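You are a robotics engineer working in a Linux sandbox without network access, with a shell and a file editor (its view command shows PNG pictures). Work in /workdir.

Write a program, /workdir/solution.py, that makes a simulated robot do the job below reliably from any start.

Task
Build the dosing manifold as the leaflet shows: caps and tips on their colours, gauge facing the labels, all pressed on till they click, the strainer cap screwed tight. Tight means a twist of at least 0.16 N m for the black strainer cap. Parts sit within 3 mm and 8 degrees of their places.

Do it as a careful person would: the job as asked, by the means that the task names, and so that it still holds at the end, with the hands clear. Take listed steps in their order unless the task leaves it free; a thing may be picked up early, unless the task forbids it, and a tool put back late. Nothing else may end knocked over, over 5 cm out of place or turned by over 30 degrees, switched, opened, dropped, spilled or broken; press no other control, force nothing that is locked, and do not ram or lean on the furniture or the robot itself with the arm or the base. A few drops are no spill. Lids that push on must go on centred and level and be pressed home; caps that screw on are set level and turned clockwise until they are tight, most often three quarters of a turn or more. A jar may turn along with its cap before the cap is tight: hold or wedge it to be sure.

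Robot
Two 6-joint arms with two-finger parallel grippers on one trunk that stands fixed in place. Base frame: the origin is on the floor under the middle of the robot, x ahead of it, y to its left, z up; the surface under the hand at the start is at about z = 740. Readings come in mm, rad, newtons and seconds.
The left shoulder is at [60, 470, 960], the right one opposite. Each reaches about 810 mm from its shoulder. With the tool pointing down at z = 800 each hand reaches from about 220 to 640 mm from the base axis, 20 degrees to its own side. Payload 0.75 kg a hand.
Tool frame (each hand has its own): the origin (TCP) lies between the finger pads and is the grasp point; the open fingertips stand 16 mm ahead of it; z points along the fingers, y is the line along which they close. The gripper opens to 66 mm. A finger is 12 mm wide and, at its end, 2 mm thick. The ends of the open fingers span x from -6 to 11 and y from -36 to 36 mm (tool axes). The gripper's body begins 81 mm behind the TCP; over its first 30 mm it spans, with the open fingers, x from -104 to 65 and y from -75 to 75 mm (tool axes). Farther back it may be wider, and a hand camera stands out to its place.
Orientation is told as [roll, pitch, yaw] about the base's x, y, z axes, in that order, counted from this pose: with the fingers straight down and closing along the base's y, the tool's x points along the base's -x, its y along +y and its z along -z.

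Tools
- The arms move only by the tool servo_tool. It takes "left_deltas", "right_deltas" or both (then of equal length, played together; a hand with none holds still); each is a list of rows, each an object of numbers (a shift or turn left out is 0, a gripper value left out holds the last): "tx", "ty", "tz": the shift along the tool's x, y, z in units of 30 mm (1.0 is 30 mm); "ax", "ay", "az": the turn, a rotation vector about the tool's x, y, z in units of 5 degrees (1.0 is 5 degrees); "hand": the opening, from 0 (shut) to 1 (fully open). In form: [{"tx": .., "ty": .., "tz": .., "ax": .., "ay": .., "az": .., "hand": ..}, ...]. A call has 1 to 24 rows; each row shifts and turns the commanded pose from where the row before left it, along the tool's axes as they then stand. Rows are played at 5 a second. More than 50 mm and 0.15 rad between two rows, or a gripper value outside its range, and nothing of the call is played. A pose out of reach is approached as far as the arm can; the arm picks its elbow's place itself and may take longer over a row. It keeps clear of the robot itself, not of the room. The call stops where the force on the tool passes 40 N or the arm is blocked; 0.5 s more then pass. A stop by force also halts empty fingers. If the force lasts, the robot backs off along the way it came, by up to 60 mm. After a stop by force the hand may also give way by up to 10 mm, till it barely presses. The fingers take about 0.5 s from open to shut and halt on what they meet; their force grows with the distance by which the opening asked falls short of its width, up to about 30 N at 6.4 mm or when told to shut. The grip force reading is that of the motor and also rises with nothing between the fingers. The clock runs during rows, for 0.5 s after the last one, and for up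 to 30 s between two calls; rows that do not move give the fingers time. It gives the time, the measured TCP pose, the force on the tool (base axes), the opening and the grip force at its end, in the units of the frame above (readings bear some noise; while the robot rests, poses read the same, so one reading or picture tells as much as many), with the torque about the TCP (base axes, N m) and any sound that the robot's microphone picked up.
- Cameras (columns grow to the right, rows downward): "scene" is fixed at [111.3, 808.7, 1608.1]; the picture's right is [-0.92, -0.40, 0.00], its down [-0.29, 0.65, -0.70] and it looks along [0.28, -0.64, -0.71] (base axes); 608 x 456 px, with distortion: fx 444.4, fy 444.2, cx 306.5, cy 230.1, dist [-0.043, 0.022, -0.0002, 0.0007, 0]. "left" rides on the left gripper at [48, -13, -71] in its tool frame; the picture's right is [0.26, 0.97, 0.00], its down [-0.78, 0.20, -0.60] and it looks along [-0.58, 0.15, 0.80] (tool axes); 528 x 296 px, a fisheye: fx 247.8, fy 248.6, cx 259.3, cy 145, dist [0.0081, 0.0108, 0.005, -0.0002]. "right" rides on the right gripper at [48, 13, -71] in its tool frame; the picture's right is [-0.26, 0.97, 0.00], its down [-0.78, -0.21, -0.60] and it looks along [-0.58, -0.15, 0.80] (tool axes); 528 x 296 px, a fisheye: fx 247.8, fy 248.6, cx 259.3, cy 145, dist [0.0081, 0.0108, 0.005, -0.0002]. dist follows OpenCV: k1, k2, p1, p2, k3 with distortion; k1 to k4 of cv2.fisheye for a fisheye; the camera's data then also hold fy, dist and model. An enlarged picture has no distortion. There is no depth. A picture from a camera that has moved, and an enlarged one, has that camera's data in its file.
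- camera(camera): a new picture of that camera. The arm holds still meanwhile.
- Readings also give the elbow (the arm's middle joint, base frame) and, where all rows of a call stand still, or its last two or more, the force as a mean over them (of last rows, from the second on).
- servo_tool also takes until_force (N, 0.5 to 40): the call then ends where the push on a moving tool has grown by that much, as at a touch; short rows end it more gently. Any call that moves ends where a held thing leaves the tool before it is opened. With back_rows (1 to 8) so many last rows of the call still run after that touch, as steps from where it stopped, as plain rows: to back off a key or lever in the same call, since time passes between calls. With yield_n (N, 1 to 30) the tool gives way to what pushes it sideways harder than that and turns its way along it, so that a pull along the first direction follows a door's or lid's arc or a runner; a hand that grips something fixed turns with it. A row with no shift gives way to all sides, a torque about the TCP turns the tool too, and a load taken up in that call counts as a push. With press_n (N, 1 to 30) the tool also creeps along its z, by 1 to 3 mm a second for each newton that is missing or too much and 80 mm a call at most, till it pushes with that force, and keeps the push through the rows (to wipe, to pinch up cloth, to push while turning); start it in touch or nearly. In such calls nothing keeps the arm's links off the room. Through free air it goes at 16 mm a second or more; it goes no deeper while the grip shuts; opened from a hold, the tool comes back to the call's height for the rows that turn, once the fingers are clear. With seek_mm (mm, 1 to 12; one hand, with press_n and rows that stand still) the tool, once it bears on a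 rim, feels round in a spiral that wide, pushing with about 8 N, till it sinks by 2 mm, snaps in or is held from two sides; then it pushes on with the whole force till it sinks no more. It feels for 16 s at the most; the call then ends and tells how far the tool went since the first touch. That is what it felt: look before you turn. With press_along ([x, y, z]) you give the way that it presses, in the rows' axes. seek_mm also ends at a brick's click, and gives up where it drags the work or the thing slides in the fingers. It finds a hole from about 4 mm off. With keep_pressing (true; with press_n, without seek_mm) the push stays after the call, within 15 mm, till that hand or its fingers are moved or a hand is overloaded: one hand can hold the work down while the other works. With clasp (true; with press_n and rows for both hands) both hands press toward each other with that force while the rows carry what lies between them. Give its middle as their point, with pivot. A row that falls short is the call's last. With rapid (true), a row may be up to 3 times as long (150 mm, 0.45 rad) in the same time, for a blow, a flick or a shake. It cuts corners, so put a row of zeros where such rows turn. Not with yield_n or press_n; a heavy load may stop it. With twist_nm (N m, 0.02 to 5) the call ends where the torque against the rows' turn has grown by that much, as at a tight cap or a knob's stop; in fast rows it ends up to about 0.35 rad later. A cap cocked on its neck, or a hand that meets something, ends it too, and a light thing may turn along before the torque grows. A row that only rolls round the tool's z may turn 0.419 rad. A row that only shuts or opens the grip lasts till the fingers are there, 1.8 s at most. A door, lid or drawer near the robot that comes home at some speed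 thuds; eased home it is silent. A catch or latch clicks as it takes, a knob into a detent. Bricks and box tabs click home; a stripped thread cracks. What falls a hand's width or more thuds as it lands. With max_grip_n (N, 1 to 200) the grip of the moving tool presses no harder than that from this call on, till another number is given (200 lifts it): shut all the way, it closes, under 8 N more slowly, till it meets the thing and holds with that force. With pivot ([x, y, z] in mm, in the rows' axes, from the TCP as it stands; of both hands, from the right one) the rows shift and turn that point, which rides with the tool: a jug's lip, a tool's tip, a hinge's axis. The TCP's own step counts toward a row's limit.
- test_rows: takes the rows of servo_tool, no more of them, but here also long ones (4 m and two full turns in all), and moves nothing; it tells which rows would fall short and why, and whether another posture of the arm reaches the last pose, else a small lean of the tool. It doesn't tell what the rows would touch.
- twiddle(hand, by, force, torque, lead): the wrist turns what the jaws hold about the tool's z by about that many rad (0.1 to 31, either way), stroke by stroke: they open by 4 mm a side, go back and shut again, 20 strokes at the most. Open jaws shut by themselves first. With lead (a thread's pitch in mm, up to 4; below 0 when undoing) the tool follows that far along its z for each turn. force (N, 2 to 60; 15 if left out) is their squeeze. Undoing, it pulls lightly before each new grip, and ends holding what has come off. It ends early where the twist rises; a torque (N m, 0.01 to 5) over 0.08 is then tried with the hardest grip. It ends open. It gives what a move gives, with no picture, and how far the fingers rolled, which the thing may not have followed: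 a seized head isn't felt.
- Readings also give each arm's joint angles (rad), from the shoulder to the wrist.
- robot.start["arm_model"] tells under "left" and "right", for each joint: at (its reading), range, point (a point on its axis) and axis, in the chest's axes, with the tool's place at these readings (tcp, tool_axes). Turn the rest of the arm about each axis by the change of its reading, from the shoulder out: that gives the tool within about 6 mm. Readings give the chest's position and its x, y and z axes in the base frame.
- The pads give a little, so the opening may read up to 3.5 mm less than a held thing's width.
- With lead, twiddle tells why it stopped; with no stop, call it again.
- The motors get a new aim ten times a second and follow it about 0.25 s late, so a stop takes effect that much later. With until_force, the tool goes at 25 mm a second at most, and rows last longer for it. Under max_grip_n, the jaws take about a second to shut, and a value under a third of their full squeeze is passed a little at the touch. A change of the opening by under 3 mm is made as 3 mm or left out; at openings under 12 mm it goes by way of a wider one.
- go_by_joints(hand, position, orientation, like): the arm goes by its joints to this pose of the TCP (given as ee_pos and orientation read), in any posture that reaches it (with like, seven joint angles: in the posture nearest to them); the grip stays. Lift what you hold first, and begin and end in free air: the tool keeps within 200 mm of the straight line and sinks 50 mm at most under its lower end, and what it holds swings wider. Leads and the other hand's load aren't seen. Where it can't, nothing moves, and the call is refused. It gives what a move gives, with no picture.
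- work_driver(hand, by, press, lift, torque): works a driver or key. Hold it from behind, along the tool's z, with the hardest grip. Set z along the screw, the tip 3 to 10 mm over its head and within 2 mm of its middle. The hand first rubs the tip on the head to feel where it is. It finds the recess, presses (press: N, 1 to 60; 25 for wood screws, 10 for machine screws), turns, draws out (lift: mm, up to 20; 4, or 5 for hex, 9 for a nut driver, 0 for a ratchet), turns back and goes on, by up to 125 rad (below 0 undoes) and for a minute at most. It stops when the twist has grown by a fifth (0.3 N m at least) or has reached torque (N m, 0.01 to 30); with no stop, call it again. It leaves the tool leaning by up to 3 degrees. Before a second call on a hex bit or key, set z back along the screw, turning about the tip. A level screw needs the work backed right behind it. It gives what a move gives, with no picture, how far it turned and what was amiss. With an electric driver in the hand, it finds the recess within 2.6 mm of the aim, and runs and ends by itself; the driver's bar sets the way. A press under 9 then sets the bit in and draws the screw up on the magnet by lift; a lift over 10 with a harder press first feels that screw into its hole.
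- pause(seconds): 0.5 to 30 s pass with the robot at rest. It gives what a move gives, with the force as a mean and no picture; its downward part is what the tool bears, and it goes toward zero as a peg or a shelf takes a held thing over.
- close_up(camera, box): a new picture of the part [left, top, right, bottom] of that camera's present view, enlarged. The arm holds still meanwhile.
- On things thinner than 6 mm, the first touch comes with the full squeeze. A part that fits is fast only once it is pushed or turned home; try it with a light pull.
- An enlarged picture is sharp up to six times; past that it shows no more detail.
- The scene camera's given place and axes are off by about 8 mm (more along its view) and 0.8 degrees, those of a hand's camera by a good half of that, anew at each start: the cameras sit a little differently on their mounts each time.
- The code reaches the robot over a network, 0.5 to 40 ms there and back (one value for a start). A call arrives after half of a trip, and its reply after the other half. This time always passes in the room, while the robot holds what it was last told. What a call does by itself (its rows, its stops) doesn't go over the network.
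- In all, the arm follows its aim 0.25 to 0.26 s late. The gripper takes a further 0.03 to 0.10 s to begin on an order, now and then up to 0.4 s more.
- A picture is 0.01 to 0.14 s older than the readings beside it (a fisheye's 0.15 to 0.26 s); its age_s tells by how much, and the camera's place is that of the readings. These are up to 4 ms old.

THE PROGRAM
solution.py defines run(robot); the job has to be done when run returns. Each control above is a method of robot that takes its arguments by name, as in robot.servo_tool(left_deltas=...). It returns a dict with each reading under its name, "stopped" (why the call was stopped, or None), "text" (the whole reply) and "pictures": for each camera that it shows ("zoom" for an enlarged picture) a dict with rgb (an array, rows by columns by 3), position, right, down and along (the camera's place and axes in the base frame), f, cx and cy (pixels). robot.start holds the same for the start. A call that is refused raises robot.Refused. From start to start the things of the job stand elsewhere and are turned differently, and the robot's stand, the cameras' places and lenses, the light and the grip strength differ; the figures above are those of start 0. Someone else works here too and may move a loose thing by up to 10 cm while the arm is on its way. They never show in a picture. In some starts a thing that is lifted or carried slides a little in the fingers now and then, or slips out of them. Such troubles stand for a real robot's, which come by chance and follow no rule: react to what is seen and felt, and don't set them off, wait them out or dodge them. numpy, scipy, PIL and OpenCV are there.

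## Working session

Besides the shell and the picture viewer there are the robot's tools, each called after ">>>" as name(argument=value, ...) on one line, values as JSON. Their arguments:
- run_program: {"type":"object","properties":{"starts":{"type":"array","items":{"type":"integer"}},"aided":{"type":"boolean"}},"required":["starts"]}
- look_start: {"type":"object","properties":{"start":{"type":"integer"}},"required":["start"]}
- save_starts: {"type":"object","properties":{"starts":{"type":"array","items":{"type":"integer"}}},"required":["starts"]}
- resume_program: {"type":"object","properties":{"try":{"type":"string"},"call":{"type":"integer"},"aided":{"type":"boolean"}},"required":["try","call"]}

Start 0 reads:
t: 0.0
left_ee_pos: [366.3, 663.4, 1070.4]
left_orientation: [0.0, 0.005, 0.002]
left_contact_force: [0.9, 0.3, -1.0]
left_ft_torque: [-0.01, -0.04, 0.01]
left_width: 65.9
left_gripper_force: 0.0
left_joint angles: [-0.562, 0.012, 0.0, 1.522, -0.003, 1.611, -0.562]
left_elbow: [113.9, 503.9, 1259.0]
right_ee_pos: [395.4, -318.7, 1049.9]
right_orientation: [-0.005, 0.012, 0.002]
right_contact_force: [0.3, -0.5, -0.5]
right_ft_torque: [-0.04, 0.01, 0.03]
right_width: 65.9
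right_gripper_force: 0.0
right_joint angles: [0.424, 0.037, 0.0, 1.56, 0.002, 1.559, 0.421]
right_elbow: [124.0, -441.0, 1258.0]
chest position: [-0.1, 0.1, 960.0]
chest axes: [[1.0, 0.0, 0.0], [0.0, 1.0, 0.0], [0.0, 0.0, 1.0]]
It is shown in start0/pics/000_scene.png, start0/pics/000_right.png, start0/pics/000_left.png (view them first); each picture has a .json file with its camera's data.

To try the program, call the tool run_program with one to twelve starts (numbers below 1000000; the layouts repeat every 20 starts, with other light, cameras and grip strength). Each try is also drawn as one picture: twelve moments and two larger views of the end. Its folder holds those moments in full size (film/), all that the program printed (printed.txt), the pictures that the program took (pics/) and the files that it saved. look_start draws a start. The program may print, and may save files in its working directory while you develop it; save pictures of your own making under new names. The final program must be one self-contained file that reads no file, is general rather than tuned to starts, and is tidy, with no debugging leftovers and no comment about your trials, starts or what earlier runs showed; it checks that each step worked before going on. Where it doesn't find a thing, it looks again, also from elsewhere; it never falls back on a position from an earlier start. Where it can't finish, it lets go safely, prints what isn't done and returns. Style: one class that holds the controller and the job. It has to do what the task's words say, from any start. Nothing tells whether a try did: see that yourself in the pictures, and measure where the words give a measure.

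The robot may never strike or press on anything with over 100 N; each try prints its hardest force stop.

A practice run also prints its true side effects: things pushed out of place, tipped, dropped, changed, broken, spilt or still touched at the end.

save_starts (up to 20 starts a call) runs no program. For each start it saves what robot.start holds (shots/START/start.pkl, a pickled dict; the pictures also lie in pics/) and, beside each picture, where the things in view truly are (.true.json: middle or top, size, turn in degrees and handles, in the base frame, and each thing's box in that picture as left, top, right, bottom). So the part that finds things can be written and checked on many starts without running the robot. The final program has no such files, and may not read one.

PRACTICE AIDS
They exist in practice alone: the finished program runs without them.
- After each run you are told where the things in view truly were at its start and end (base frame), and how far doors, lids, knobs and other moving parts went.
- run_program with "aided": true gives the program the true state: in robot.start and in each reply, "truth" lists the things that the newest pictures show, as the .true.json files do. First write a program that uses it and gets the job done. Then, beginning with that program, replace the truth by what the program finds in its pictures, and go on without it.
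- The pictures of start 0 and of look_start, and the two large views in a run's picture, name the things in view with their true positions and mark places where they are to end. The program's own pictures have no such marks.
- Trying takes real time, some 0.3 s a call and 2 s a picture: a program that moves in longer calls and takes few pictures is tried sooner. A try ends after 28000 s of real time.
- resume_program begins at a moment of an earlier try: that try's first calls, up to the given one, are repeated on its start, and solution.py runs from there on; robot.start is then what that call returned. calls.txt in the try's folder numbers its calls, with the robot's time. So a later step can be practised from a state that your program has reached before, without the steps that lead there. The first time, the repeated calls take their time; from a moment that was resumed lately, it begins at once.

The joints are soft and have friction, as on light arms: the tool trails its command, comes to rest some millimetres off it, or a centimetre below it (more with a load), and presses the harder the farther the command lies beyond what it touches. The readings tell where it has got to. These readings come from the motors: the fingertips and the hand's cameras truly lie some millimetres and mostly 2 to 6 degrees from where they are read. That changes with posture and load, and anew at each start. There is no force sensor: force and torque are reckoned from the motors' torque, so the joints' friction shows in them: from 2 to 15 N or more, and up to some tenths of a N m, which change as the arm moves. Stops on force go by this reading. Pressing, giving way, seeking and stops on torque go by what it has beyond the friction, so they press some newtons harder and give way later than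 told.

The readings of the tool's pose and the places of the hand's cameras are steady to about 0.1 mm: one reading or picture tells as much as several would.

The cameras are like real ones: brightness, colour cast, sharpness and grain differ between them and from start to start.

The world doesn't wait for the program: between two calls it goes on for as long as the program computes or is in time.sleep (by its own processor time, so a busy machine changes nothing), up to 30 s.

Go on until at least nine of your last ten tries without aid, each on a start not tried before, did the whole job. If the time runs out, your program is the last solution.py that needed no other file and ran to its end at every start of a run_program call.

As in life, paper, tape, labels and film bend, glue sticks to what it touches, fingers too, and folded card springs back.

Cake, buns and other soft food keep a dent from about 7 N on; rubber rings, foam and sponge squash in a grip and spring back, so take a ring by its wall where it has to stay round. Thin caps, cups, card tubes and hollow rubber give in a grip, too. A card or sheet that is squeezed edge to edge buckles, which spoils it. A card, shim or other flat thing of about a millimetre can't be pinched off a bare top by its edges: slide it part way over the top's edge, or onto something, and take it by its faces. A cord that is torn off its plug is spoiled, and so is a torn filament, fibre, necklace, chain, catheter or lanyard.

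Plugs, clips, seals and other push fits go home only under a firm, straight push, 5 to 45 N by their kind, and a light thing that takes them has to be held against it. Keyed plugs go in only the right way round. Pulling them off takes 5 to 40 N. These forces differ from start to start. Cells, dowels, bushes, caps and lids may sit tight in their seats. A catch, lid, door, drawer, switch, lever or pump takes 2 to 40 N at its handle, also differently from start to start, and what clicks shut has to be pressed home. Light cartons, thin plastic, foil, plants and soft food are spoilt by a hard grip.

```bash
cd /workdir; ls -laR . | head -60; cat start0/pics/*.json; nproc; free -g; python3 -c "import cv2, numpy, scipy; print(cv2.__version__, numpy.__version__, scipy.__version__)"; python3 --version; pip list 2>/dev/null
```

```text
.:
total 16
drwxr-xr-x  4 agent agent 4096 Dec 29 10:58 .
drwxr-xr-x 22 root  root  4096 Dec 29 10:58 ..
drwxr-xr-x  2 agent agent 4096 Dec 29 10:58 pics
drwxr-xr-x  3 agent agent 4096 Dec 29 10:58 start0

./pics:
total 8
drwxr-xr-x 2 agent agent 4096 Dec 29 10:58 .
drwxr-xr-x 4 agent agent 4096 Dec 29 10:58 ..

./start0:
total 12
drwxr-xr-x 3 agent agent 4096 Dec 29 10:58 .
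drwxr-xr-x 4 agent agent 4096 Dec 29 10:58 ..
drwxr-xr-x 2 agent agent 4096 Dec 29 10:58 pics

./start0/pics:
total 836
drwxr-xr-x 2 agent agent   4096 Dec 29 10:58 .
drwxr-xr-x 3 agent agent   4096 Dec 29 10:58 ..
-rw-r--r-- 1 agent agent    271 Jan  1  1970 000_left.json
-rw-r--r-- 1 agent agent 217246 Jan  1  1970 000_left.png
-rw-r--r-- 1 agent agent    270 Jan  1  1970 000_right.json
-rw-r--r-- 1 agent agent 213752 Jan  1  1970 000_right.png
-rw-r--r-- 1 agent agent    274 Jan  1  1970 000_scene.json
-rw-r--r-- 1 agent agent 395928 Jan  1  1970 000_scene.png
{"position": [319.5, 650.4, 1140.6], "right": [-0.2557, 0.9667, 0.0026], "down": [0.7783, 0.2043, 0.5937], "along": [0.5734, 0.1538, -0.8047], "f": 247.8, "cx": 259.3, "cy": 145.0, "fy": 248.6, "dist": [0.0081, 0.0108, 0.005, -0.0002], "model": "fisheye", "age_s": 0.229}{"position": [347.5, -307.2, 1122.8], "right": [0.255, 0.9669, -0.007], "down": [0.7833, -0.2023, 0.5878], "along": [0.567, -0.1554, -0.809], "f": 247.8, "cx": 259.3, "cy": 145.0, "fy": 248.6, "dist": [0.0081, 0.0108, 0.005, -0.0002], "model": "fisheye", "age_s": 0.213}{"position": [111.3, 808.7, 1608.1], "right": [-0.9157, -0.4019, 0.0], "down": [-0.2855, 0.6505, -0.7038], "along": [0.2829, -0.6445, -0.7104], "f": 444.4, "cx": 306.5, "cy": 230.1, "fy": 444.2, "dist": [-0.043, 0.022, -0.0002, 0.0007, 0], "model": "radial", "age_s": 0.047}2
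               total        used        free      shared  buff/cache   available
Mem:               3           0           3           0           0           3
Swap:              0           0           0
4.12.0 2.3.5 1.16.1
Python 3.13.15
```

View /workdir/start0/pics/000_scene.png

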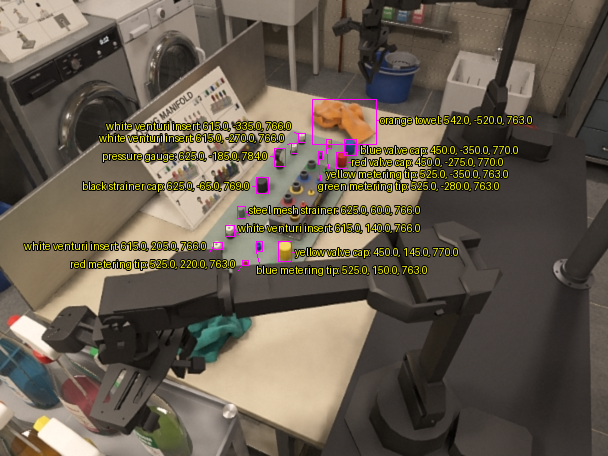

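View /workdir/start0/pics/000_right.png

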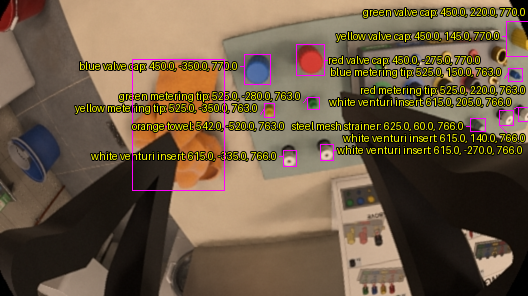

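View /workdir/start0/pics/000_left.png

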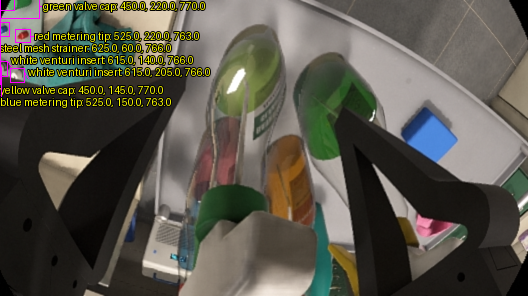

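>>> save_starts(starts=[0,1,2,3,4,5,6,7,8,9,10,11,12,13,14,15,16,17,18,19])

```text
shots/0: start.pkl, pics/000_scene.true.json, pics/000_right.true.json, pics/000_left.true.json
shots/1: start.pkl, pics/000_scene.true.json, pics/000_right.true.json, pics/000_left.true.json
shots/2: start.pkl, pics/000_scene.true.json, pics/000_right.true.json, pics/000_left.true.json
shots/3: start.pkl, pics/000_scene.true.json, pics/000_right.true.json, pics/000_left.true.json
shots/4: start.pkl, pics/000_scene.true.json, pics/000_right.true.json, pics/000_left.true.json
shots/5: start.pkl, pics/000_scene.true.json, pics/000_right.true.json, pics/000_left.true.json
shots/6: start.pkl, pics/000_scene.true.json, pics/000_right.true.json, pics/000_left.true.json
shots/7: start.pkl, pics/000_scene.true.json, pics/000_right.true.json, pics/000_left.true.json
shots/8: start.pkl, pics/000_scene.true.json, pics/000_right.true.json, pics/000_left.true.json
shots/9: start.pkl, pics/000_scene.true.json, pics/000_right.true.json, pics/000_left.true.json
shots/10: start.pkl, pics/000_scene.true.json, pics/000_right.true.json, pics/000_left.true.json
shots/11: start.pkl, pics/000_scene.true.json, pics/000_right.true.json, pics/000_left.true.json
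shots/12: start.pkl, pics/000_scene.true.json, pics/000_right.true.json, pics/000_left.true.json
shots/13: start.pkl, pics/000_scene.true.json, pics/000_right.true.json, pics/000_left.true.json
shots/14: start.pkl, pics/000_scene.true.json, pics/000_right.true.json, pics/000_left.true.json
shots/15: start.pkl, pics/000_scene.true.json, pics/000_right.true.json, pics/000_left.true.json
shots/16: start.pkl, pics/000_scene.true.json, pics/000_right.true.json, pics/000_left.true.json
shots/17: start.pkl, pics/000_scene.true.json, pics/000_right.true.json, pics/000_left.true.json
shots/18: start.pkl, pics/000_scene.true.json, pics/000_right.true.json, pics/000_left.true.json
shots/19: start.pkl, pics/000_scene.true.json, pics/000_right.true.json, pics/000_left.true.json
```

>>> look_start(start=1)

```text
t: 0.0
left_ee_pos: [279.9, 70.4, 1062.7]
left_orientation: [0.016, 0.009, -0.004]
left_contact_force: [-0.4, 0.3, 0.0]
left_ft_torque: [-0.05, 0.0, -0.02]
left_width: 65.9
left_gripper_force: 0.1
left_joint angles: [1.068, 0.365, 0.0, 1.059, 0.0, 1.735, 1.063]
left_elbow: [139.0, 326.9, 1218.9]
right_ee_pos: [366.2, -273.2, 1065.0]
right_orientation: [-0.005, 0.012, 0.003]
right_contact_force: [-0.6, 0.6, 1.1]
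right_ft_torque: [-0.07, 0.02, 0.02]
right_width: 65.9
right_gripper_force: 0.1
right_joint angles: [0.571, 0.024, 0.0, 1.525, 0.002, 1.606, 0.565]
right_elbow: [116.0, -433.9, 1257.9]
chest position: [-0.2, -0.1, 960.1]
chest axes: [[1.0, 0.0, 0.0], [0.0, 1.0, 0.0], [0.0, 0.0, 1.0]]
pictures: runs/002_start1/pics/000_scene.png, runs/002_start1/pics/000_right.png, runs/002_start1/pics/000_left.png
```

```bash
cd /workdir; ls shots/0 shots/0/pics; cat shots/0/pics/000_scene.true.json; python3 -c "
import pickle
s=pickle.load(open('shots/0/start.pkl','rb'))
for k,v in s.items():
    if k!='pictures': print(k, repr(v))
    else:
        for c,p in v.items(): print(c,{a:(b if a!='rgb' else b.shape) for a,b in p.items()})
"
```

```text
shots/0:
pics
start.pkl

shots/0/pics:
000_left.json
000_left.png
000_left.true.json
000_right.json
000_right.png
000_right.true.json
000_scene.json
000_scene.png
000_scene.true.json
{"time_s": 0.0, "things": [{"name": "white venturi insert", "centre": [615.0, 205.0, 766.0], "size": [21.0, 21.0, 33.0], "yaw": -90.0, "tilt": 0, "foot_top_z": [750.0, 783.0], "box": [213, 242, 222, 249]}, {"name": "white venturi insert", "centre": [615.0, 140.0, 766.0], "size": [21.0, 21.0, 33.0], "yaw": -90.0, "tilt": 0, "foot_top_z": [750.0, 783.0], "box": [225, 225, 234, 236]}, {"name": "white venturi insert", "centre": [615.0, -270.0, 766.0], "size": [21.0, 21.0, 33.0], "yaw": -90.0, "tilt": 0, "foot_top_z": [750.0, 783.0], "box": [291, 143, 297, 153]}, {"name": "white venturi insert", "centre": [615.0, -335.0, 766.0], "size": [21.0, 21.0, 33.0], "yaw": -90.0, "tilt": 0, "foot_top_z": [750.0, 783.0], "box": [298, 133, 305, 142]}, {"name": "steel mesh strainer", "centre": [625.0, 60.0, 766.0], "size": [18.0, 18.0, 32.0], "yaw": -90.0, "tilt": 0, "foot_top_z":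 [750.0, 782.0], "box": [237, 206, 245, 218]}, {"name": "red valve cap", "centre": [450.0, -275.0, 770.0], "size": [34.0, 34.0, 41.0], "yaw": -90.0, "tilt": 0, "foot_top_z": [750.0, 791.0], "box": [336, 152, 347, 168]}, {"name": "red metering tip", "centre": [525.0, 220.0, 763.0], "size": [15.0, 15.0, 26.0], "yaw": -90.0, "tilt": 0, "foot_top_z": [750.0, 776.0], "box": [242, 260, 248, 265]}, {"name": "yellow valve cap", "centre": [450.0, 145.0, 770.0], "size": [34.0, 34.0, 41.0], "yaw": -90.0, "tilt": 0, "foot_top_z": [750.0, 791.0], "box": [278, 241, 291, 261]}, {"name": "yellow metering tip", "centre": [525.0, -350.0, 763.0], "size": [15.0, 15.0, 26.0], "yaw": -90.0, "tilt": 0, "foot_top_z": [750.0, 776.0], "box": [326, 139, 331, 148]}, {"name": "blue valve cap", "centre": [450.0, -350.0, 770.0], "size": [34.0, 34.0, 41.0], "yaw": -90.0, "tilt": 0, "foot_top_z": [750.0, 791.0], "box": [344, 139, 356, 155]}, {"name": "blue metering tip", "centre": [525.0, 150.0, 763.0], "size": [15.0, 15.0, 26.0], "yaw": -90.0, "tilt": 0, "foot_top_z": [750.0, 776.0], "box": [256, 241, 262, 251]}, {"name": "green valve cap", "centre": [450.0, 220.0, 770.0], "size": [34.0, 34.0, 41.0], "yaw": -90.0, "tilt": 0, "foot_top_z": [750.0, 791.0]}, {"name": "green metering tip", "centre": [525.0, -280.0, 763.0], "size": [15.0, 15.0, 26.0], "yaw": -90.0, "tilt": 0, "foot_top_z": [750.0, 776.0], "box": [318, 151, 322, 159]}, {"name": "black strainer cap", "centre": [625.0, -65.0, 769.0], "size": [36.0, 36.0, 38.0], "yaw": -90.0, "tilt": 0, "foot_top_z": [750.0, 788.0], "box": [256, 177, 268, 193]}, {"name": "pressure gauge", "centre": [625.0, -185.0, 784.0], "size": [40.0, 18.0, 68.0], "yaw": -90.0, "tilt": 0, "foot_top_z": [750.0, 818.0], "box": [274, 148, 285, 166]}, {"name": "orange towel", "centre":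 [542.0, -520.0, 763.0], "corners": [[405.0, -508.0, 743.0], [651.0, -635.0, 751.0], [646.0, -495.0, 763.0], [442.0, -415.0, 743.0]], "top_z": 812.0, "own_corners": [[518.0, -564.0, 743.0], [651.0, -635.0, 751.0], [655.0, -569.0, 765.0], [405.0, -508.0, 743.0]], "lies_open": 0.26, "box": [312, 99, 376, 144]}]}stopped None
text 't: 0.0\nleft_ee_pos: [366.3, 663.4, 1070.4]\nleft_orientation: [0.0, 0.005, 0.002]\nleft_contact_force: [0.9, 0.3, -1.0]\nleft_ft_torque: [-0.01, -0.04, 0.01]\nleft_width: 65.9\nleft_gripper_force: 0.0\nleft_joint angles: [-0.562, 0.012, 0.0, 1.522, -0.003, 1.611, -0.562]\nleft_elbow: [113.9, 503.9, 1259.0]\nright_ee_pos: [395.4, -318.7, 1049.9]\nright_orientation: [-0.005, 0.012, 0.002]\nright_contact_force: [0.3, -0.5, -0.5]\nright_ft_torque: [-0.04, 0.01, 0.03]\nright_width: 65.9\nright_gripper_force: 0.0\nright_joint angles: [0.424, 0.037, 0.0, 1.56, 0.002, 1.559, 0.421]\nright_elbow: [124.0, -441.0, 1258.0]\nchest position: [-0.1, 0.1, 960.0]\nchest axes: [[1.0, 0.0, 0.0], [0.0, 1.0, 0.0], [0.0, 0.0, 1.0]]'
t 0.0
left_ee_pos [366.3, 663.4, 1070.4]
left_orientation [0.0, 0.005, 0.002]
left_contact_force [0.9, 0.3, -1.0]
left_ft_torque [-0.01, -0.04, 0.01]
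left_width 65.9
left_gripper_force 0.0
left_joint angles [-0.562, 0.012, 0.0, 1.522, -0.003, 1.611, -0.562]
left_elbow [113.9, 503.9, 1259.0]
right_ee_pos [395.4, -318.7, 1049.9]
right_orientation [-0.005, 0.012, 0.002]
right_contact_force [0.3, -0.5, -0.5]
right_ft_torque [-0.04, 0.01, 0.03]
right_width 65.9
right_gripper_force 0.0
right_joint angles [0.424, 0.037, 0.0, 1.56, 0.002, 1.559, 0.421]
right_elbow [124.0, -441.0, 1258.0]
chest position [-0.1, 0.1, 960.0]
chest axes [[1.0, 0.0, 0.0], [0.0, 1.0, 0.0], [0.0, 0.0, 1.0]]
scene {'position': array([ 111.3,  808.7, 1608.1]), 'right': array([-0.9157, -0.4019,  0.    ]), 'down': array([-0.2855,  0.6505, -0.7038]), 'along': array([ 0.2829, -0.6445, -0.7104]), 'f': 444.4, 'cx': 306.5, 'cy': 230.1, 'fy': 444.2, 'dist': array([-0.043 ,  0.022 , -0.0002,  0.0007,  0.    ]), 'model': 'radial', 'age_s': 0.047, 'rgb': (456, 608, 3)}
right {'position': array([ 347.5, -307.2, 1122.8]), 'right': array([ 0.255 ,  0.9669, -0.007 ]), 'down': array([ 0.7833, -0.2023,  0.5878]), 'along': array([ 0.567 , -0.1554, -0.809 ]), 'f': 247.8, 'cx': 259.3, 'cy': 145.0, 'fy': 248.6, 'dist': array([ 0.0081,  0.0108,  0.005 , -0.0002]), 'model': 'fisheye', 'age_s': 0.213, 'rgb': (296, 528, 3)}
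left {'position': array([ 319.5,  650.4, 1140.6]), 'right': array([-0.2557,  0.9667,  0.0026]), 'down': array([0.7783, 0.2043, 0.5937]), 'along': array([ 0.5734,  0.1538, -0.8047]), 'f': 247.8, 'cx': 259.3, 'cy': 145.0, 'fy': 248.6, 'dist': array([ 0.0081,  0.0108,  0.005 , -0.0002]), 'model': 'fisheye', 'age_s': 0.229, 'rgb': (296, 528, 3)}
arm_model {'left': {'at': [-0.562, 0.01239, 0.0, 1.52193, -0.00349, 1.61146, -0.562], 'range': [[-3.05433, 3.05433], [-1.81514, 1.22173], [0.0, 0.0], [0.03491, 3.10669], [-3.05433, 3.05433], [-1.8326, 2.19911], [-3.05433, 3.05433]], 'point': [[60.0, 470.0, -48.1], [60.0, 470.0, 0.0], [60.0, 470.0, 0.0], [113.5, 503.7, 299.2], [282.7, 610.2, 306.5], [367.2, 663.5, 310.2], [366.7, 663.5, 205.4]], 'axis': [[0.0, 0.0, -1.0], [-0.5329, 0.8462, 0.0], [0.0, 0.0, 0.0], [-0.5329, 0.8462, 0.0], [-0.8456, -0.5325, -0.0364], [-0.533, 0.8461, 0.0034], [0.0054, -0.0007, 1.0]], 'slides': [False, False, False, False, False, False, False], 'tcp': [366.2, 663.6, 110.4], 'tool_axes': [[-1.0, -0.001, 0.0046], [-0.001, 1.0, 0.0007], [-0.0046, 0.0007, -1.0]]}, 'right': {'at': [0.42324, 0.03735, 0.0, 1.56015, 0.00122, 1.55858, 0.42045], 'range': [[-3.05433, 3.05433], [-1.81514, 1.22173], [0.0, 0.0], [0.03491, 3.10669], [-3.05433, 3.05433], [-1.8326, 2.19911], [-3.05433, 3.05433]], 'point': [[60.0, -470.0, -48.0], [60.0, -470.0, 0.0], [60.0, -470.0, 0.0], [124.5, -441.0, 297.6], [306.8, -358.8, 292.2], [397.9, -317.8, 289.6], [396.5, -318.3, 184.8]], 'axis': [[0.0, 0.0, 1.0], [-0.4108, 0.9117, 0.0], [0.0, 0.0, 0.0], [-0.4108, 0.9117, 0.0], [0.9114, 0.4107, -0.0267], [-0.4108, 0.9117, 0.0012], [-0.0137, -0.0048, -0.9999]], 'slides': [False, False, False, False, False, False, False], 'tcp': [395.2, -318.7, 89.8], 'tool_axes': [[-0.9999, -0.0021, 0.0129], [-0.0021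, 1.0, -0.0048], [-0.0129, -0.0048, -0.9999]]}}
```

View /workdir/runs/002_start1/pics/000_scene.png

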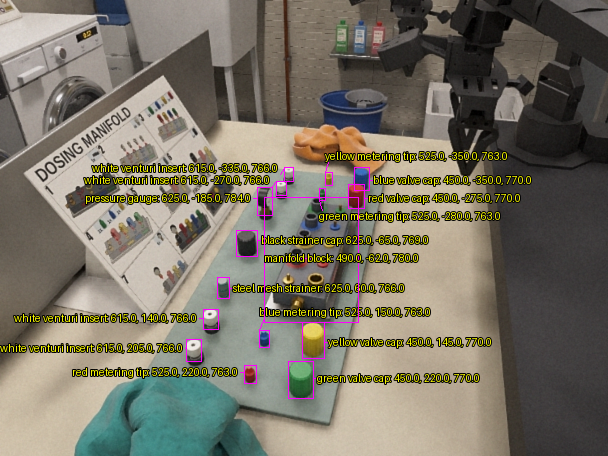

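```bash
cd /workdir; python3 -c "
import json,pickle
for s in range(20):
    th={}
    for c in ['scene','left','right']:
        for t in json.load(open(f'shots/{s}/pics/000_{c}.true.json'))['things']:
            th[(t['name'],tuple(t['centre']))]=t
    st=pickle.load(open(f'shots/{s}/start.pkl','rb'))
    print('==',s,st['left_ee_pos'],st['right_ee_pos'],st['pictures']['scene']['position'],st['pictures']['scene']['f'],st['pictures']['left']['f'],st['pictures']['left']['rgb'].shape, st['chest position'])
    for k,t in sorted(th.items()):
        if s<4 or k[0] in ('manifold block','pressure gauge','red valve cap'):print('   ',k,t.get('yaw'),t.get('size'),t.get('foot_top_z'),[x for x in t if x not in ('name','centre','size','yaw','tilt','foot_top_z','box')])
"
```

```text
== 0 [366.3, 663.4, 1070.4] [395.4, -318.7, 1049.9] [ 111.3  808.7 1608.1] 444.4 247.8 (296, 528, 3) [-0.1, 0.1, 960.0]
    ('black strainer cap', (625.0, -65.0, 769.0)) -90.0 [36.0, 36.0, 38.0] [750.0, 788.0] []
    ('blue metering tip', (525.0, 150.0, 763.0)) -90.0 [15.0, 15.0, 26.0] [750.0, 776.0] []
    ('blue valve cap', (450.0, -350.0, 770.0)) -90.0 [34.0, 34.0, 41.0] [750.0, 791.0] []
    ('green metering tip', (525.0, -280.0, 763.0)) -90.0 [15.0, 15.0, 26.0] [750.0, 776.0] []
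    ('green valve cap', (450.0, 220.0, 770.0)) -90.0 [34.0, 34.0, 41.0] [750.0, 791.0] []
    ('orange towel', (542.0, -520.0, 763.0)) None None None ['corners', 'top_z', 'own_corners', 'lies_open']
    ('pressure gauge', (625.0, -185.0, 784.0)) -90.0 [40.0, 18.0, 68.0] [750.0, 818.0] []
    ('red metering tip', (525.0, 220.0, 763.0)) -90.0 [15.0, 15.0, 26.0] [750.0, 776.0] []
    ('red valve cap', (450.0, -275.0, 770.0)) -90.0 [34.0, 34.0, 41.0] [750.0, 791.0] []
    ('steel mesh strainer', (625.0, 60.0, 766.0)) -90.0 [18.0, 18.0, 32.0] [750.0, 782.0] []
    ('white venturi insert', (615.0, -335.0, 766.0)) -90.0 [21.0, 21.0, 33.0] [750.0, 783.0] []
    ('white venturi insert', (615.0, -270.0, 766.0)) -90.0 [21.0, 21.0, 33.0] [750.0, 783.0] []
    ('white venturi insert', (615.0, 140.0, 766.0)) -90.0 [21.0, 21.0, 33.0] [750.0, 783.0] []
    ('white venturi insert', (615.0, 205.0, 766.0)) -90.0 [21.0, 21.0, 33.0] [750.0, 783.0] []
    ('yellow metering tip', (525.0, -350.0, 763.0)) -90.0 [15.0, 15.0, 26.0] [750.0, 776.0] []
    ('yellow valve cap', (450.0, 145.0, 770.0)) -90.0 [34.0, 34.0, 41.0] [750.0, 791.0] []
== 1 [279.9, 70.4, 1062.7] [366.2, -273.2, 1065.0] [ 337.8  642.1 1345.4] 514.8 247.8 (296, 528, 3) [-0.2, -0.1, 960.1]
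    ('black strainer cap', (625.0, -65.0, 769.0)) -90.0 [36.0, 36.0, 38.0] [750.0, 788.0] []
    ('blue metering tip', (525.0, 150.0, 763.0)) -90.0 [15.0, 15.0, 26.0] [750.0, 776.0] []
    ('blue valve cap', (450.0, -350.0, 770.0)) -90.0 [34.0, 34.0, 41.0] [750.0, 791.0] []
    ('green metering tip', (525.0, -280.0, 763.0)) -90.0 [15.0, 15.0, 26.0] [750.0, 776.0] []
    ('green valve cap', (450.0, 220.0, 770.0)) -90.0 [34.0, 34.0, 41.0] [750.0, 791.0] []
    ('manifold block', (490.0, -62.0, 780.0)) -90.0 [306.0, 110.0, 60.0] [750.0, 810.0] []
    ('pressure gauge', (625.0, -185.0, 784.0)) -90.0 [40.0, 18.0, 68.0] [750.0, 818.0] []
    ('red metering tip', (525.0, 220.0, 763.0)) -90.0 [15.0, 15.0, 26.0] [750.0, 776.0] []
    ('red valve cap', (450.0, -275.0, 770.0)) -90.0 [34.0, 34.0, 41.0] [750.0, 791.0] []
    ('steel mesh strainer', (625.0, 60.0, 766.0)) -90.0 [18.0, 18.0, 32.0] [750.0, 782.0] []
    ('white venturi insert', (615.0, -335.0, 766.0)) -90.0 [21.0, 21.0, 33.0] [750.0, 783.0] []
    ('white venturi insert', (615.0, -270.0, 766.0)) -90.0 [21.0, 21.0, 33.0] [750.0, 783.0] []
    ('white venturi insert', (615.0, 140.0, 766.0)) -90.0 [21.0, 21.0, 33.0] [750.0, 783.0] []
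    ('white venturi insert', (615.0, 205.0, 766.0)) -90.0 [21.0, 21.0, 33.0] [750.0, 783.0] []
    ('yellow metering tip', (525.0, -350.0, 763.0)) -90.0 [15.0, 15.0, 26.0] [750.0, 776.0] []
    ('yellow valve cap', (450.0, 145.0, 770.0)) -90.0 [34.0, 34.0, 41.0] [750.0, 791.0] []
== 2 [338.4, 98.1, 1012.5] [409.8, -252.1, 1012.2] [  75.5  496.  1900.1] 580.3 247.8 (296, 528, 3) [0.1, -0.2, 960.0]
    ('black strainer cap', (625.0, -65.0, 769.0)) -90.0 [36.0, 36.0, 38.0] [750.0, 788.0] []
    ('blue metering tip', (525.0, 150.0, 763.0)) -90.0 [15.0, 15.0, 26.0] [750.0, 776.0] []
    ('blue valve cap', (450.0, -350.0, 770.0)) -90.0 [34.0, 34.0, 41.0] [750.0, 791.0] []
    ('green metering tip', (525.0, -280.0, 763.0)) -90.0 [15.0, 15.0, 26.0] [750.0, 776.0] []
    ('green valve cap', (450.0, 220.0, 770.0)) -90.0 [34.0, 34.0, 41.0] [750.0, 791.0] []
    ('manifold block', (490.0, -62.0, 780.0)) -90.0 [306.0, 110.0, 60.0] [750.0, 810.0] []
    ('pressure gauge', (625.0, -185.0, 784.0)) -90.0 [40.0, 18.0, 68.0] [750.0, 818.0] []
    ('red metering tip', (525.0, 220.0, 763.0)) -90.0 [15.0, 15.0, 26.0] [750.0, 776.0] []
    ('red valve cap', (450.0, -275.0, 770.0)) -90.0 [34.0, 34.0, 41.0] [750.0, 791.0] []
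    ('steel mesh strainer', (625.0, 60.0, 766.0)) -90.0 [18.0, 18.0, 32.0] [750.0, 782.0] []
    ('white venturi insert', (615.0, -335.0, 766.0)) -90.0 [21.0, 21.0, 33.0] [750.0, 783.0] []
    ('white venturi insert', (615.0, -270.0, 766.0)) -90.0 [21.0, 21.0, 33.0] [750.0, 783.0] []
    ('white venturi insert', (615.0, 140.0, 766.0)) -90.0 [21.0, 21.0, 33.0] [750.0, 783.0] []
    ('white venturi insert', (615.0, 205.0, 766.0)) -90.0 [21.0, 21.0, 33.0] [750.0, 783.0] []
    ('yellow metering tip', (525.0, -350.0, 763.0)) -90.0 [15.0, 15.0, 26.0] [750.0, 776.0] []
    ('yellow valve cap', (450.0, 145.0, 770.0)) -90.0 [34.0, 34.0, 41.0] [750.0, 791.0] []
== 3 [348.3, 48.8, 1020.5] [352.3, -224.4, 1032.7] [  129.2 -1024.7  1526.1] 580.3 247.8 (296, 528, 3) [0.1, 0.0, 959.8]
    ('black strainer cap', (625.0, -65.0, 769.0)) -90.0 [36.0, 36.0, 38.0] [750.0, 788.0] []
    ('blue metering tip', (525.0, 150.0, 763.0)) -90.0 [15.0, 15.0, 26.0] [750.0, 776.0] []
    ('blue valve cap', (450.0, -350.0, 770.0)) -90.0 [34.0, 34.0, 41.0] [750.0, 791.0] []
    ('green metering tip', (525.0, -280.0, 763.0)) -90.0 [15.0, 15.0, 26.0] [750.0, 776.0] []
    ('green valve cap', (450.0, 220.0, 770.0)) -90.0 [34.0, 34.0, 41.0] [750.0, 791.0] []
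    ('manifold block', (490.0, -62.0, 780.0)) -90.0 [306.0, 110.0, 60.0] [750.0, 810.0] []
    ('pressure gauge', (625.0, -185.0, 784.0)) -90.0 [40.0, 18.0, 68.0] [750.0, 818.0] []
    ('red metering tip', (525.0, 220.0, 763.0)) -90.0 [15.0, 15.0, 26.0] [750.0, 776.0] []
    ('red valve cap', (450.0, -275.0, 770.0)) -90.0 [34.0, 34.0, 41.0] [750.0, 791.0] []
    ('steel mesh strainer', (625.0, 60.0, 766.0)) -90.0 [18.0, 18.0, 32.0] [750.0, 782.0] []
    ('white venturi insert', (615.0, -335.0, 766.0)) -90.0 [21.0, 21.0, 33.0] [750.0, 783.0] []
    ('white venturi insert', (615.0, -270.0, 766.0)) -90.0 [21.0, 21.0, 33.0] [750.0, 783.0] []
    ('white venturi insert', (615.0, 140.0, 766.0)) -90.0 [21.0, 21.0, 33.0] [750.0, 783.0] []
    ('white venturi insert', (615.0, 205.0, 766.0)) -90.0 [21.0, 21.0, 33.0] [750.0, 783.0] []
    ('yellow metering tip', (525.0, -350.0, 763.0)) -90.0 [15.0, 15.0, 26.0] [750.0, 776.0] []
    ('yellow valve cap', (450.0, 145.0, 770.0)) -90.0 [34.0, 34.0, 41.0] [750.0, 791.0] []
== 4 [344.5, 75.0, 1010.6] [356.0, -217.8, 1029.4] [  92.2  321.7 1567.6] 500.5 247.8 (296, 528, 3) [0.1, -0.1, 960.1]
    ('manifold block', (490.0, -62.0, 780.0)) -90.0 [306.0, 110.0, 60.0] [750.0, 810.0] []
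    ('pressure gauge', (625.0, -185.0, 784.0)) -90.0 [40.0, 18.0, 68.0] [750.0, 818.0] []
    ('red valve cap', (450.0, -275.0, 770.0)) -90.0 [34.0, 34.0, 41.0] [750.0, 791.0] []
== 5 [364.3, 663.9, 1106.9] [459.6, -329.7, 1022.5] [ 227.3   72.1 1912.8] 526.7 247.8 (296, 528, 3) [-0.2, -0.1, 960.0]
    ('pressure gauge', (625.0, -185.0, 784.0)) -90.0 [40.0, 18.0, 68.0] [750.0, 818.0] []
    ('red valve cap', (450.0, -275.0, 770.0)) -90.0 [34.0, 34.0, 41.0] [750.0, 791.0] []
== 6 [365.2, 662.3, 1101.4] [408.8, -299.5, 1043.3] [ -48.5  631.7 1661.6] 450.6 247.8 (296, 528, 3) [0.1, -0.1, 960.0]
    ('manifold block', (490.0, -62.0, 780.0)) -90.0 [306.0, 110.0, 60.0] [750.0, 810.0] []
    ('pressure gauge', (625.0, -185.0, 784.0)) -90.0 [40.0, 18.0, 68.0] [750.0, 818.0] []
    ('red valve cap', (450.0, -275.0, 770.0)) -90.0 [34.0, 34.0, 41.0] [750.0, 791.0] []
== 7 [341.5, 86.6, 974.7] [297.3, -191.0, 1104.1] [ 243.4 -736.9 1380.8] 512.4 247.8 (296, 528, 3) [-0.1, -0.0, 959.8]
    ('manifold block', (490.0, -62.0, 780.0)) -90.0 [306.0, 110.0, 60.0] [750.0, 810.0] []
    ('pressure gauge', (625.0, -185.0, 784.0)) -90.0 [40.0, 18.0, 68.0] [750.0, 818.0] []
    ('red valve cap', (450.0, -275.0, 770.0)) -90.0 [34.0, 34.0, 41.0] [750.0, 791.0] []
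== 8 [348.4, 50.7, 974.2] [378.9, -285.8, 1079.7] [ 292.7  563.  1447.6] 481.5 247.8 (296, 528, 3) [0.0, 0.2, 960.1]
    ('manifold block', (490.0, -62.0, 780.0)) -90.0 [306.0, 110.0, 60.0] [750.0, 810.0] []
    ('pressure gauge', (625.0, -185.0, 784.0)) -90.0 [40.0, 18.0, 68.0] [750.0, 818.0] []
    ('red valve cap', (450.0, -275.0, 770.0)) -90.0 [34.0, 34.0, 41.0] [750.0, 791.0] []
== 9 [342.5, 82.6, 974.8] [422.0, -295.0, 1005.0] [ 334.2  631.7 1372.5] 507.9 247.8 (296, 528, 3) [-0.1, -0.0, 959.9]
    ('manifold block', (490.0, -62.0, 780.0)) -90.0 [306.0, 110.0, 60.0] [750.0, 810.0] []
    ('pressure gauge', (625.0, -185.0, 784.0)) -90.0 [40.0, 18.0, 68.0] [750.0, 818.0] []
    ('red valve cap', (450.0, -275.0, 770.0)) -90.0 [34.0, 34.0, 41.0] [750.0, 791.0] []
== 10 [366.1, 664.1, 1053.1] [405.9, -321.2, 1064.3] [   2.9  593.6 1719.4] 580.3 247.8 (296, 528, 3) [-0.0, -0.0, 959.9]
    ('pressure gauge', (625.0, -185.0, 784.0)) -90.0 [40.0, 18.0, 68.0] [750.0, 818.0] []
    ('red valve cap', (450.0, -275.0, 770.0)) -90.0 [34.0, 34.0, 41.0] [750.0, 791.0] []
== 11 [344.3, 73.5, 974.5] [311.6, -166.6, 1056.9] [ 271.5 -642.4 1504.5] 477.8 247.8 (296, 528, 3) [0.1, 0.1, 959.9]
    ('manifold block', (490.0, -62.0, 780.0)) -90.0 [306.0, 110.0, 60.0] [750.0, 810.0] []
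    ('pressure gauge', (625.0, -185.0, 784.0)) -90.0 [40.0, 18.0, 68.0] [750.0, 818.0] []
    ('red valve cap', (450.0, -275.0, 770.0)) -90.0 [34.0, 34.0, 41.0] [750.0, 791.0] []
== 12 [348.6, 46.0, 973.8] [384.9, -228.8, 1022.3] [  44.2  576.9 1845.5] 580.3 247.8 (296, 528, 3) [0.0, -0.0, 959.9]
    ('manifold block', (490.0, -62.0, 780.0)) -90.0 [306.0, 110.0, 60.0] [750.0, 810.0] []
    ('pressure gauge', (625.0, -185.0, 784.0)) -90.0 [40.0, 18.0, 68.0] [750.0, 818.0] []
    ('red valve cap', (450.0, -275.0, 770.0)) -90.0 [34.0, 34.0, 41.0] [750.0, 791.0] []
== 13 [364.2, 662.9, 1071.7] [343.5, -238.2, 1076.8] [ -37.4  568.9 1714.5] 580.3 247.8 (296, 528, 3) [-0.1, -0.2, 960.0]
    ('manifold block', (490.0, -62.0, 780.0)) -90.0 [306.0, 110.0, 60.0] [750.0, 810.0] []
    ('pressure gauge', (625.0, -185.0, 784.0)) -90.0 [40.0, 18.0, 68.0] [750.0, 818.0] []
    ('red valve cap', (450.0, -275.0, 770.0)) -90.0 [34.0, 34.0, 41.0] [750.0, 791.0] []
== 14 [364.9, 663.1, 1056.4] [374.6, -277.7, 1090.3] [  15.1  558.  1756.2] 580.3 247.8 (296, 528, 3) [-0.1, 0.1, 960.0]
    ('manifold block', (490.0, -62.0, 780.0)) -90.0 [306.0, 110.0, 60.0] [750.0, 810.0] []
    ('pressure gauge', (625.0, -185.0, 784.0)) -90.0 [40.0, 18.0, 68.0] [750.0, 818.0] []
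    ('red valve cap', (450.0, -275.0, 770.0)) -90.0 [34.0, 34.0, 41.0] [750.0, 791.0] []
== 15 [341.7, 86.3, 996.4] [408.6, -234.5, 1008.1] [ 313.2  620.  1366.5] 502.8 247.8 (296, 528, 3) [-0.1, -0.1, 960.0]
    ('manifold block', (490.0, -62.0, 780.0)) -90.0 [306.0, 110.0, 60.0] [750.0, 810.0] []
    ('pressure gauge', (625.0, -185.0, 784.0)) -90.0 [40.0, 18.0, 68.0] [750.0, 818.0] []
    ('red valve cap', (450.0, -275.0, 770.0)) -90.0 [34.0, 34.0, 41.0] [750.0, 791.0] []
== 16 [343.0, 80.7, 975.1] [439.6, -322.3, 1029.9] [ 255.7  420.6 1583.4] 465.3 247.8 (296, 528, 3) [-0.1, 0.0, 959.9]
    ('manifold block', (490.0, -62.0, 780.0)) -90.0 [306.0, 110.0, 60.0] [750.0, 810.0] []
    ('pressure gauge', (625.0, -185.0, 784.0)) -90.0 [40.0, 18.0, 68.0] [750.0, 818.0] []
    ('red valve cap', (450.0, -275.0, 770.0)) -90.0 [34.0, 34.0, 41.0] [750.0, 791.0] []
== 17 [365.8, 664.5, 1075.5] [303.9, -180.5, 1085.4] [-122.6  902.1 1888. ] 580.3 247.8 (296, 528, 3) [0.1, -0.1, 960.0]
    ('manifold block', (490.0, -62.0, 780.0)) -90.0 [306.0, 110.0, 60.0] [750.0, 810.0] []
    ('pressure gauge', (625.0, -185.0, 784.0)) -90.0 [40.0, 18.0, 68.0] [750.0, 818.0] []
    ('red valve cap', (450.0, -275.0, 770.0)) -90.0 [34.0, 34.0, 41.0] [750.0, 791.0] []
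== 18 [370.0, 609.5, 1099.0] [348.4, -286.7, 1043.2] [  63.  -652.8 1955.1] 580.3 247.8 (296, 528, 3) [-0.2, -0.2, 959.9]
    ('manifold block', (490.0, -62.0, 780.0)) -90.0 [306.0, 110.0, 60.0] [750.0, 810.0] []
    ('pressure gauge', (625.0, -185.0, 784.0)) -90.0 [40.0, 18.0, 68.0] [750.0, 818.0] []
    ('red valve cap', (450.0, -275.0, 770.0)) -90.0 [34.0, 34.0, 41.0] [750.0, 791.0] []
== 19 [366.4, 663.4, 1073.2] [361.6, -207.3, 1042.0] [ -52.1  922.8 1917.7] 580.3 247.8 (296, 528, 3) [0.2, 0.1, 960.0]
    ('manifold block', (490.0, -62.0, 780.0)) -90.0 [306.0, 110.0, 60.0] [750.0, 810.0] []
    ('pressure gauge', (625.0, -185.0, 784.0)) -90.0 [40.0, 18.0, 68.0] [750.0, 818.0] []
    ('red valve cap', (450.0, -275.0, 770.0)) -90.0 [34.0, 34.0, 41.0] [750.0, 791.0] []
```

```bash
cd /workdir; python3 -c "
import json,pickle,collections
C=collections.Counter()
for s in range(20):
    th={}
    for c in ['scene','left','right']:
        for t in json.load(open(f'shots/{s}/pics/000_{c}.true.json'))['things']:
            th[(t['name'],tuple(t['centre']),t.get('yaw'))]=t
    for k in th: C[k]+=1
for k,v in sorted(C.items(),key=str): print(k,v)
print(json.load(open('shots/1/pics/000_scene.true.json')).keys())
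print([t for t in json.load(open('shots/1/pics/000_scene.true.json'))['things'] if 'mani' in t['name']])
"
python3 -c "
from PIL import Image
import pickle
ims=[Image.fromarray(pickle.load(open(f'/workdir/shots/{s}/start.pkl','rb'))['pictures']['scene']['rgb']) for s in range(20)]
print([i.size for i in ims])
for k in range(2):
    W=Image.new('RGB',(608*3,456*3))
    for i in range(9): W.paste(ims[k*9+i],(608*(i%3),456*(i//3)))
    W.save(f'/tmp/sheet{k}.png')
"
```

```text
('black strainer cap', (625.0, -65.0, 769.0), -90.0) 20
('blue metering tip', (525.0, 150.0, 763.0), -90.0) 20
('blue valve cap', (450.0, -350.0, 770.0), -90.0) 20
('green metering tip', (525.0, -280.0, 763.0), -90.0) 20
('green valve cap', (450.0, 220.0, 770.0), -90.0) 20
('manifold block', (490.0, -62.0, 780.0), -90.0) 17
('orange towel', (542.0, -520.0, 763.0), None) 3
('pressure gauge', (625.0, -185.0, 784.0), -90.0) 20
('red metering tip', (525.0, 220.0, 763.0), -90.0) 20
('red valve cap', (450.0, -275.0, 770.0), -90.0) 20
('steel mesh strainer', (625.0, 60.0, 766.0), -90.0) 20
('white venturi insert', (615.0, -270.0, 766.0), -90.0) 20
('white venturi insert', (615.0, -335.0, 766.0), -90.0) 20
('white venturi insert', (615.0, 140.0, 766.0), -90.0) 20
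('white venturi insert', (615.0, 205.0, 766.0), -90.0) 20
('yellow metering tip', (525.0, -350.0, 763.0), -90.0) 20
('yellow valve cap', (450.0, 145.0, 770.0), -90.0) 20
dict_keys(['time_s', 'things'])
[{'name': 'manifold block', 'centre': [490.0, -62.0, 780.0], 'size': [306.0, 110.0, 60.0], 'yaw': -90.0, 'tilt': 0, 'foot_top_z': [750.0, 810.0], 'box': [264, 197, 358, 322]}]
[(608, 456), (608, 456), (608, 456), (608, 456), (608, 456), (608, 456), (608, 456), (608, 456), (608, 456), (608, 456), (608, 456), (608, 456), (608, 456), (608, 456), (608, 456), (608, 456), (608, 456), (608, 456), (608, 456), (608, 456)]
```

View /tmp/sheet0.png

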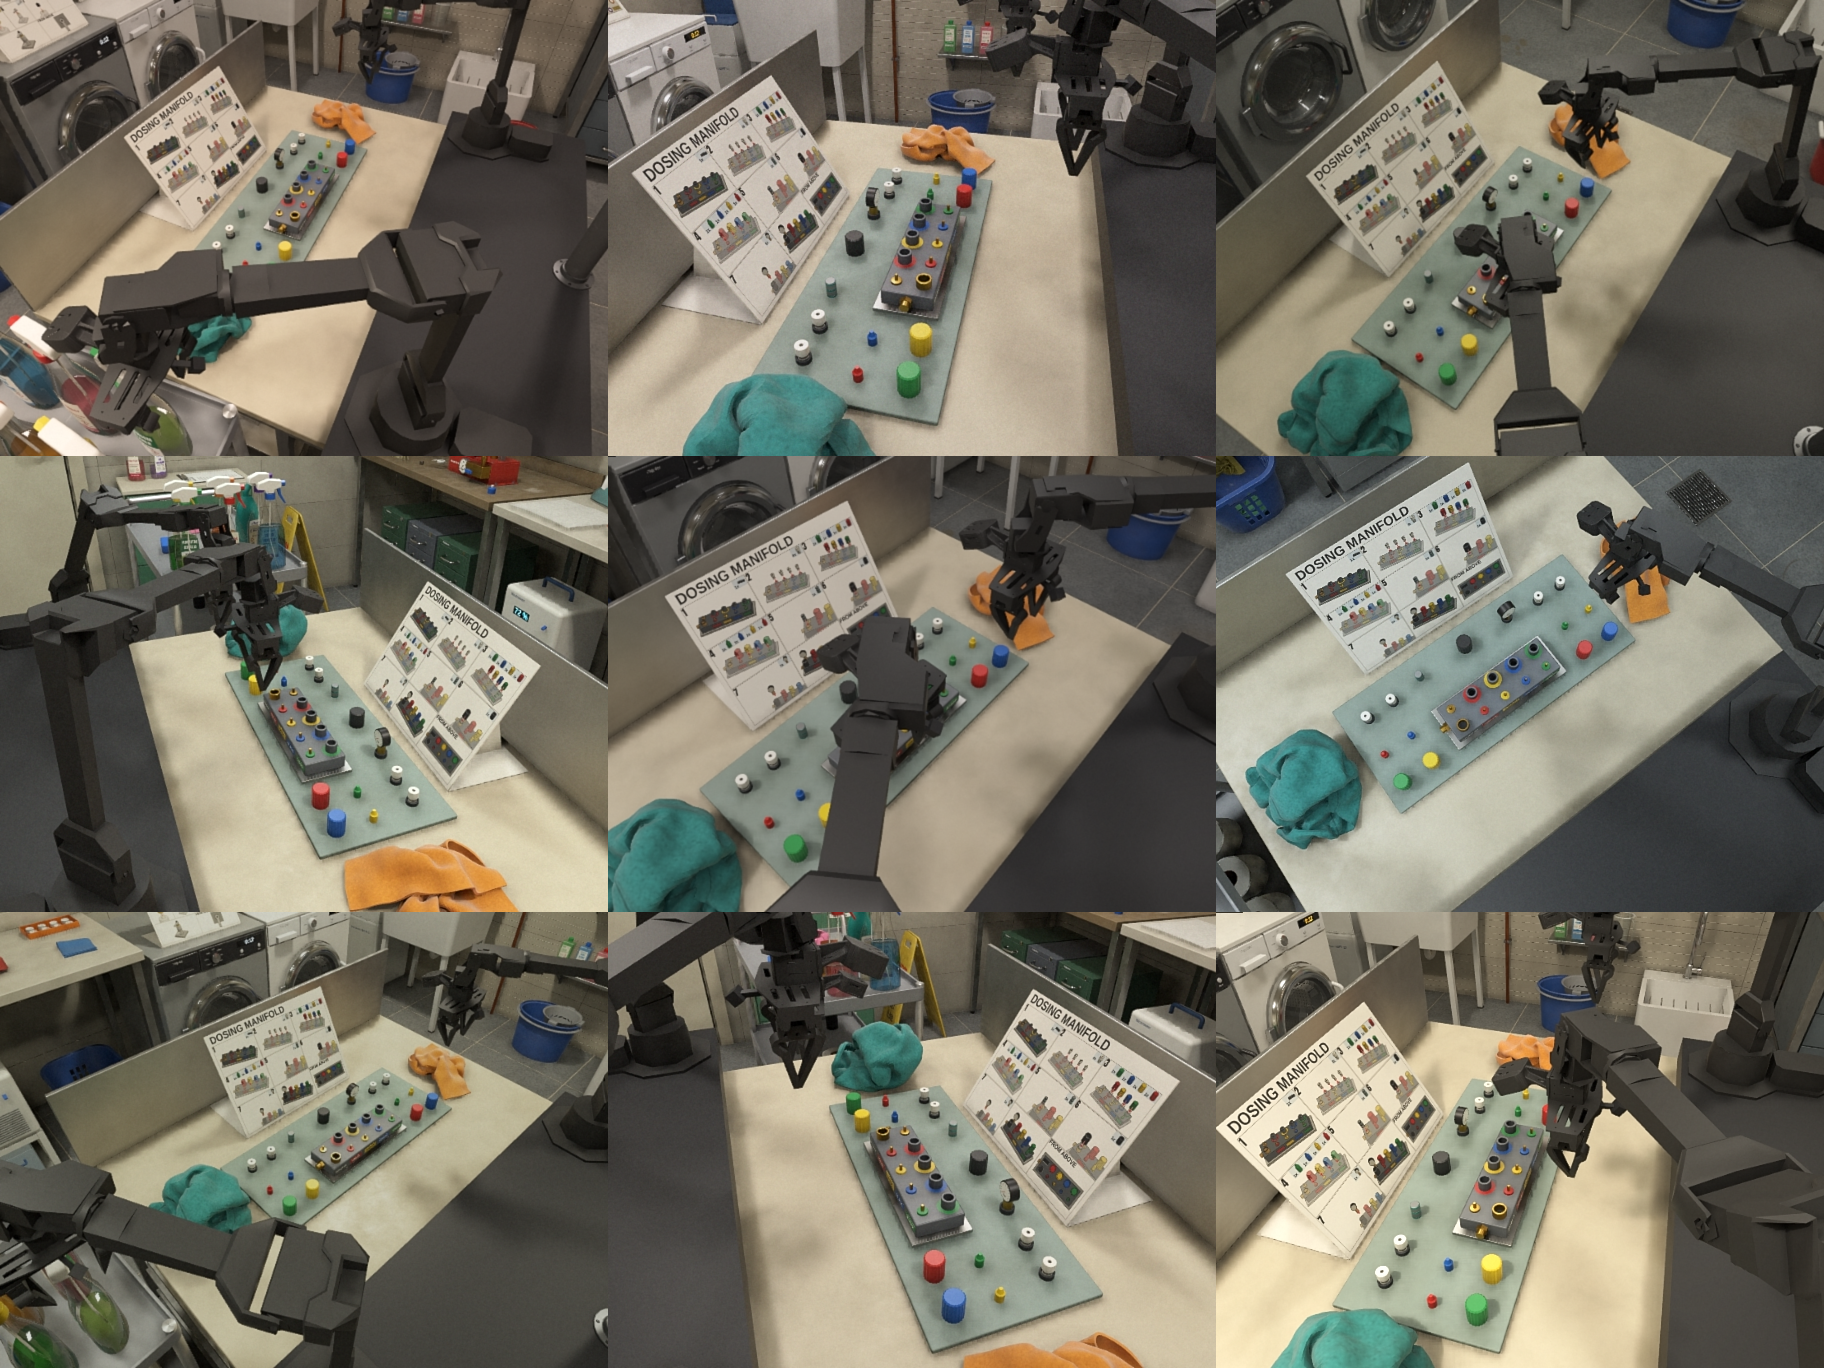

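```bash
cd /workdir; cat > solution.py <<'EOF'
import numpy as np
from PIL import Image
def run(robot):
    r = robot.close_up(camera="scene", box=[60, 0, 340, 210])
    print(r['text'])
    p = r['pictures']['zoom']
    print({k: (v if k != 'rgb' else v.shape) for k, v in p.items()})
    for box in ([60,60,180,150],[150,10,270,100],[190,60,310,150],[100,120,220,210],[170,100,290,190],[200,170,360,290],[200,220,300,295],[270,175,370,250],[110,200,230,345],[230,110,350,200],[340,120,420,210]):
        r = robot.close_up(camera="scene", box=box)
        p = r['pictures']['zoom']
        print(box, r['t'], {k: (v if k != 'rgb' else v.shape) for k, v in p.items()})
    print([a for a in dir(robot) if not a.startswith('_')])
EOF
```

```text
(no output)
```

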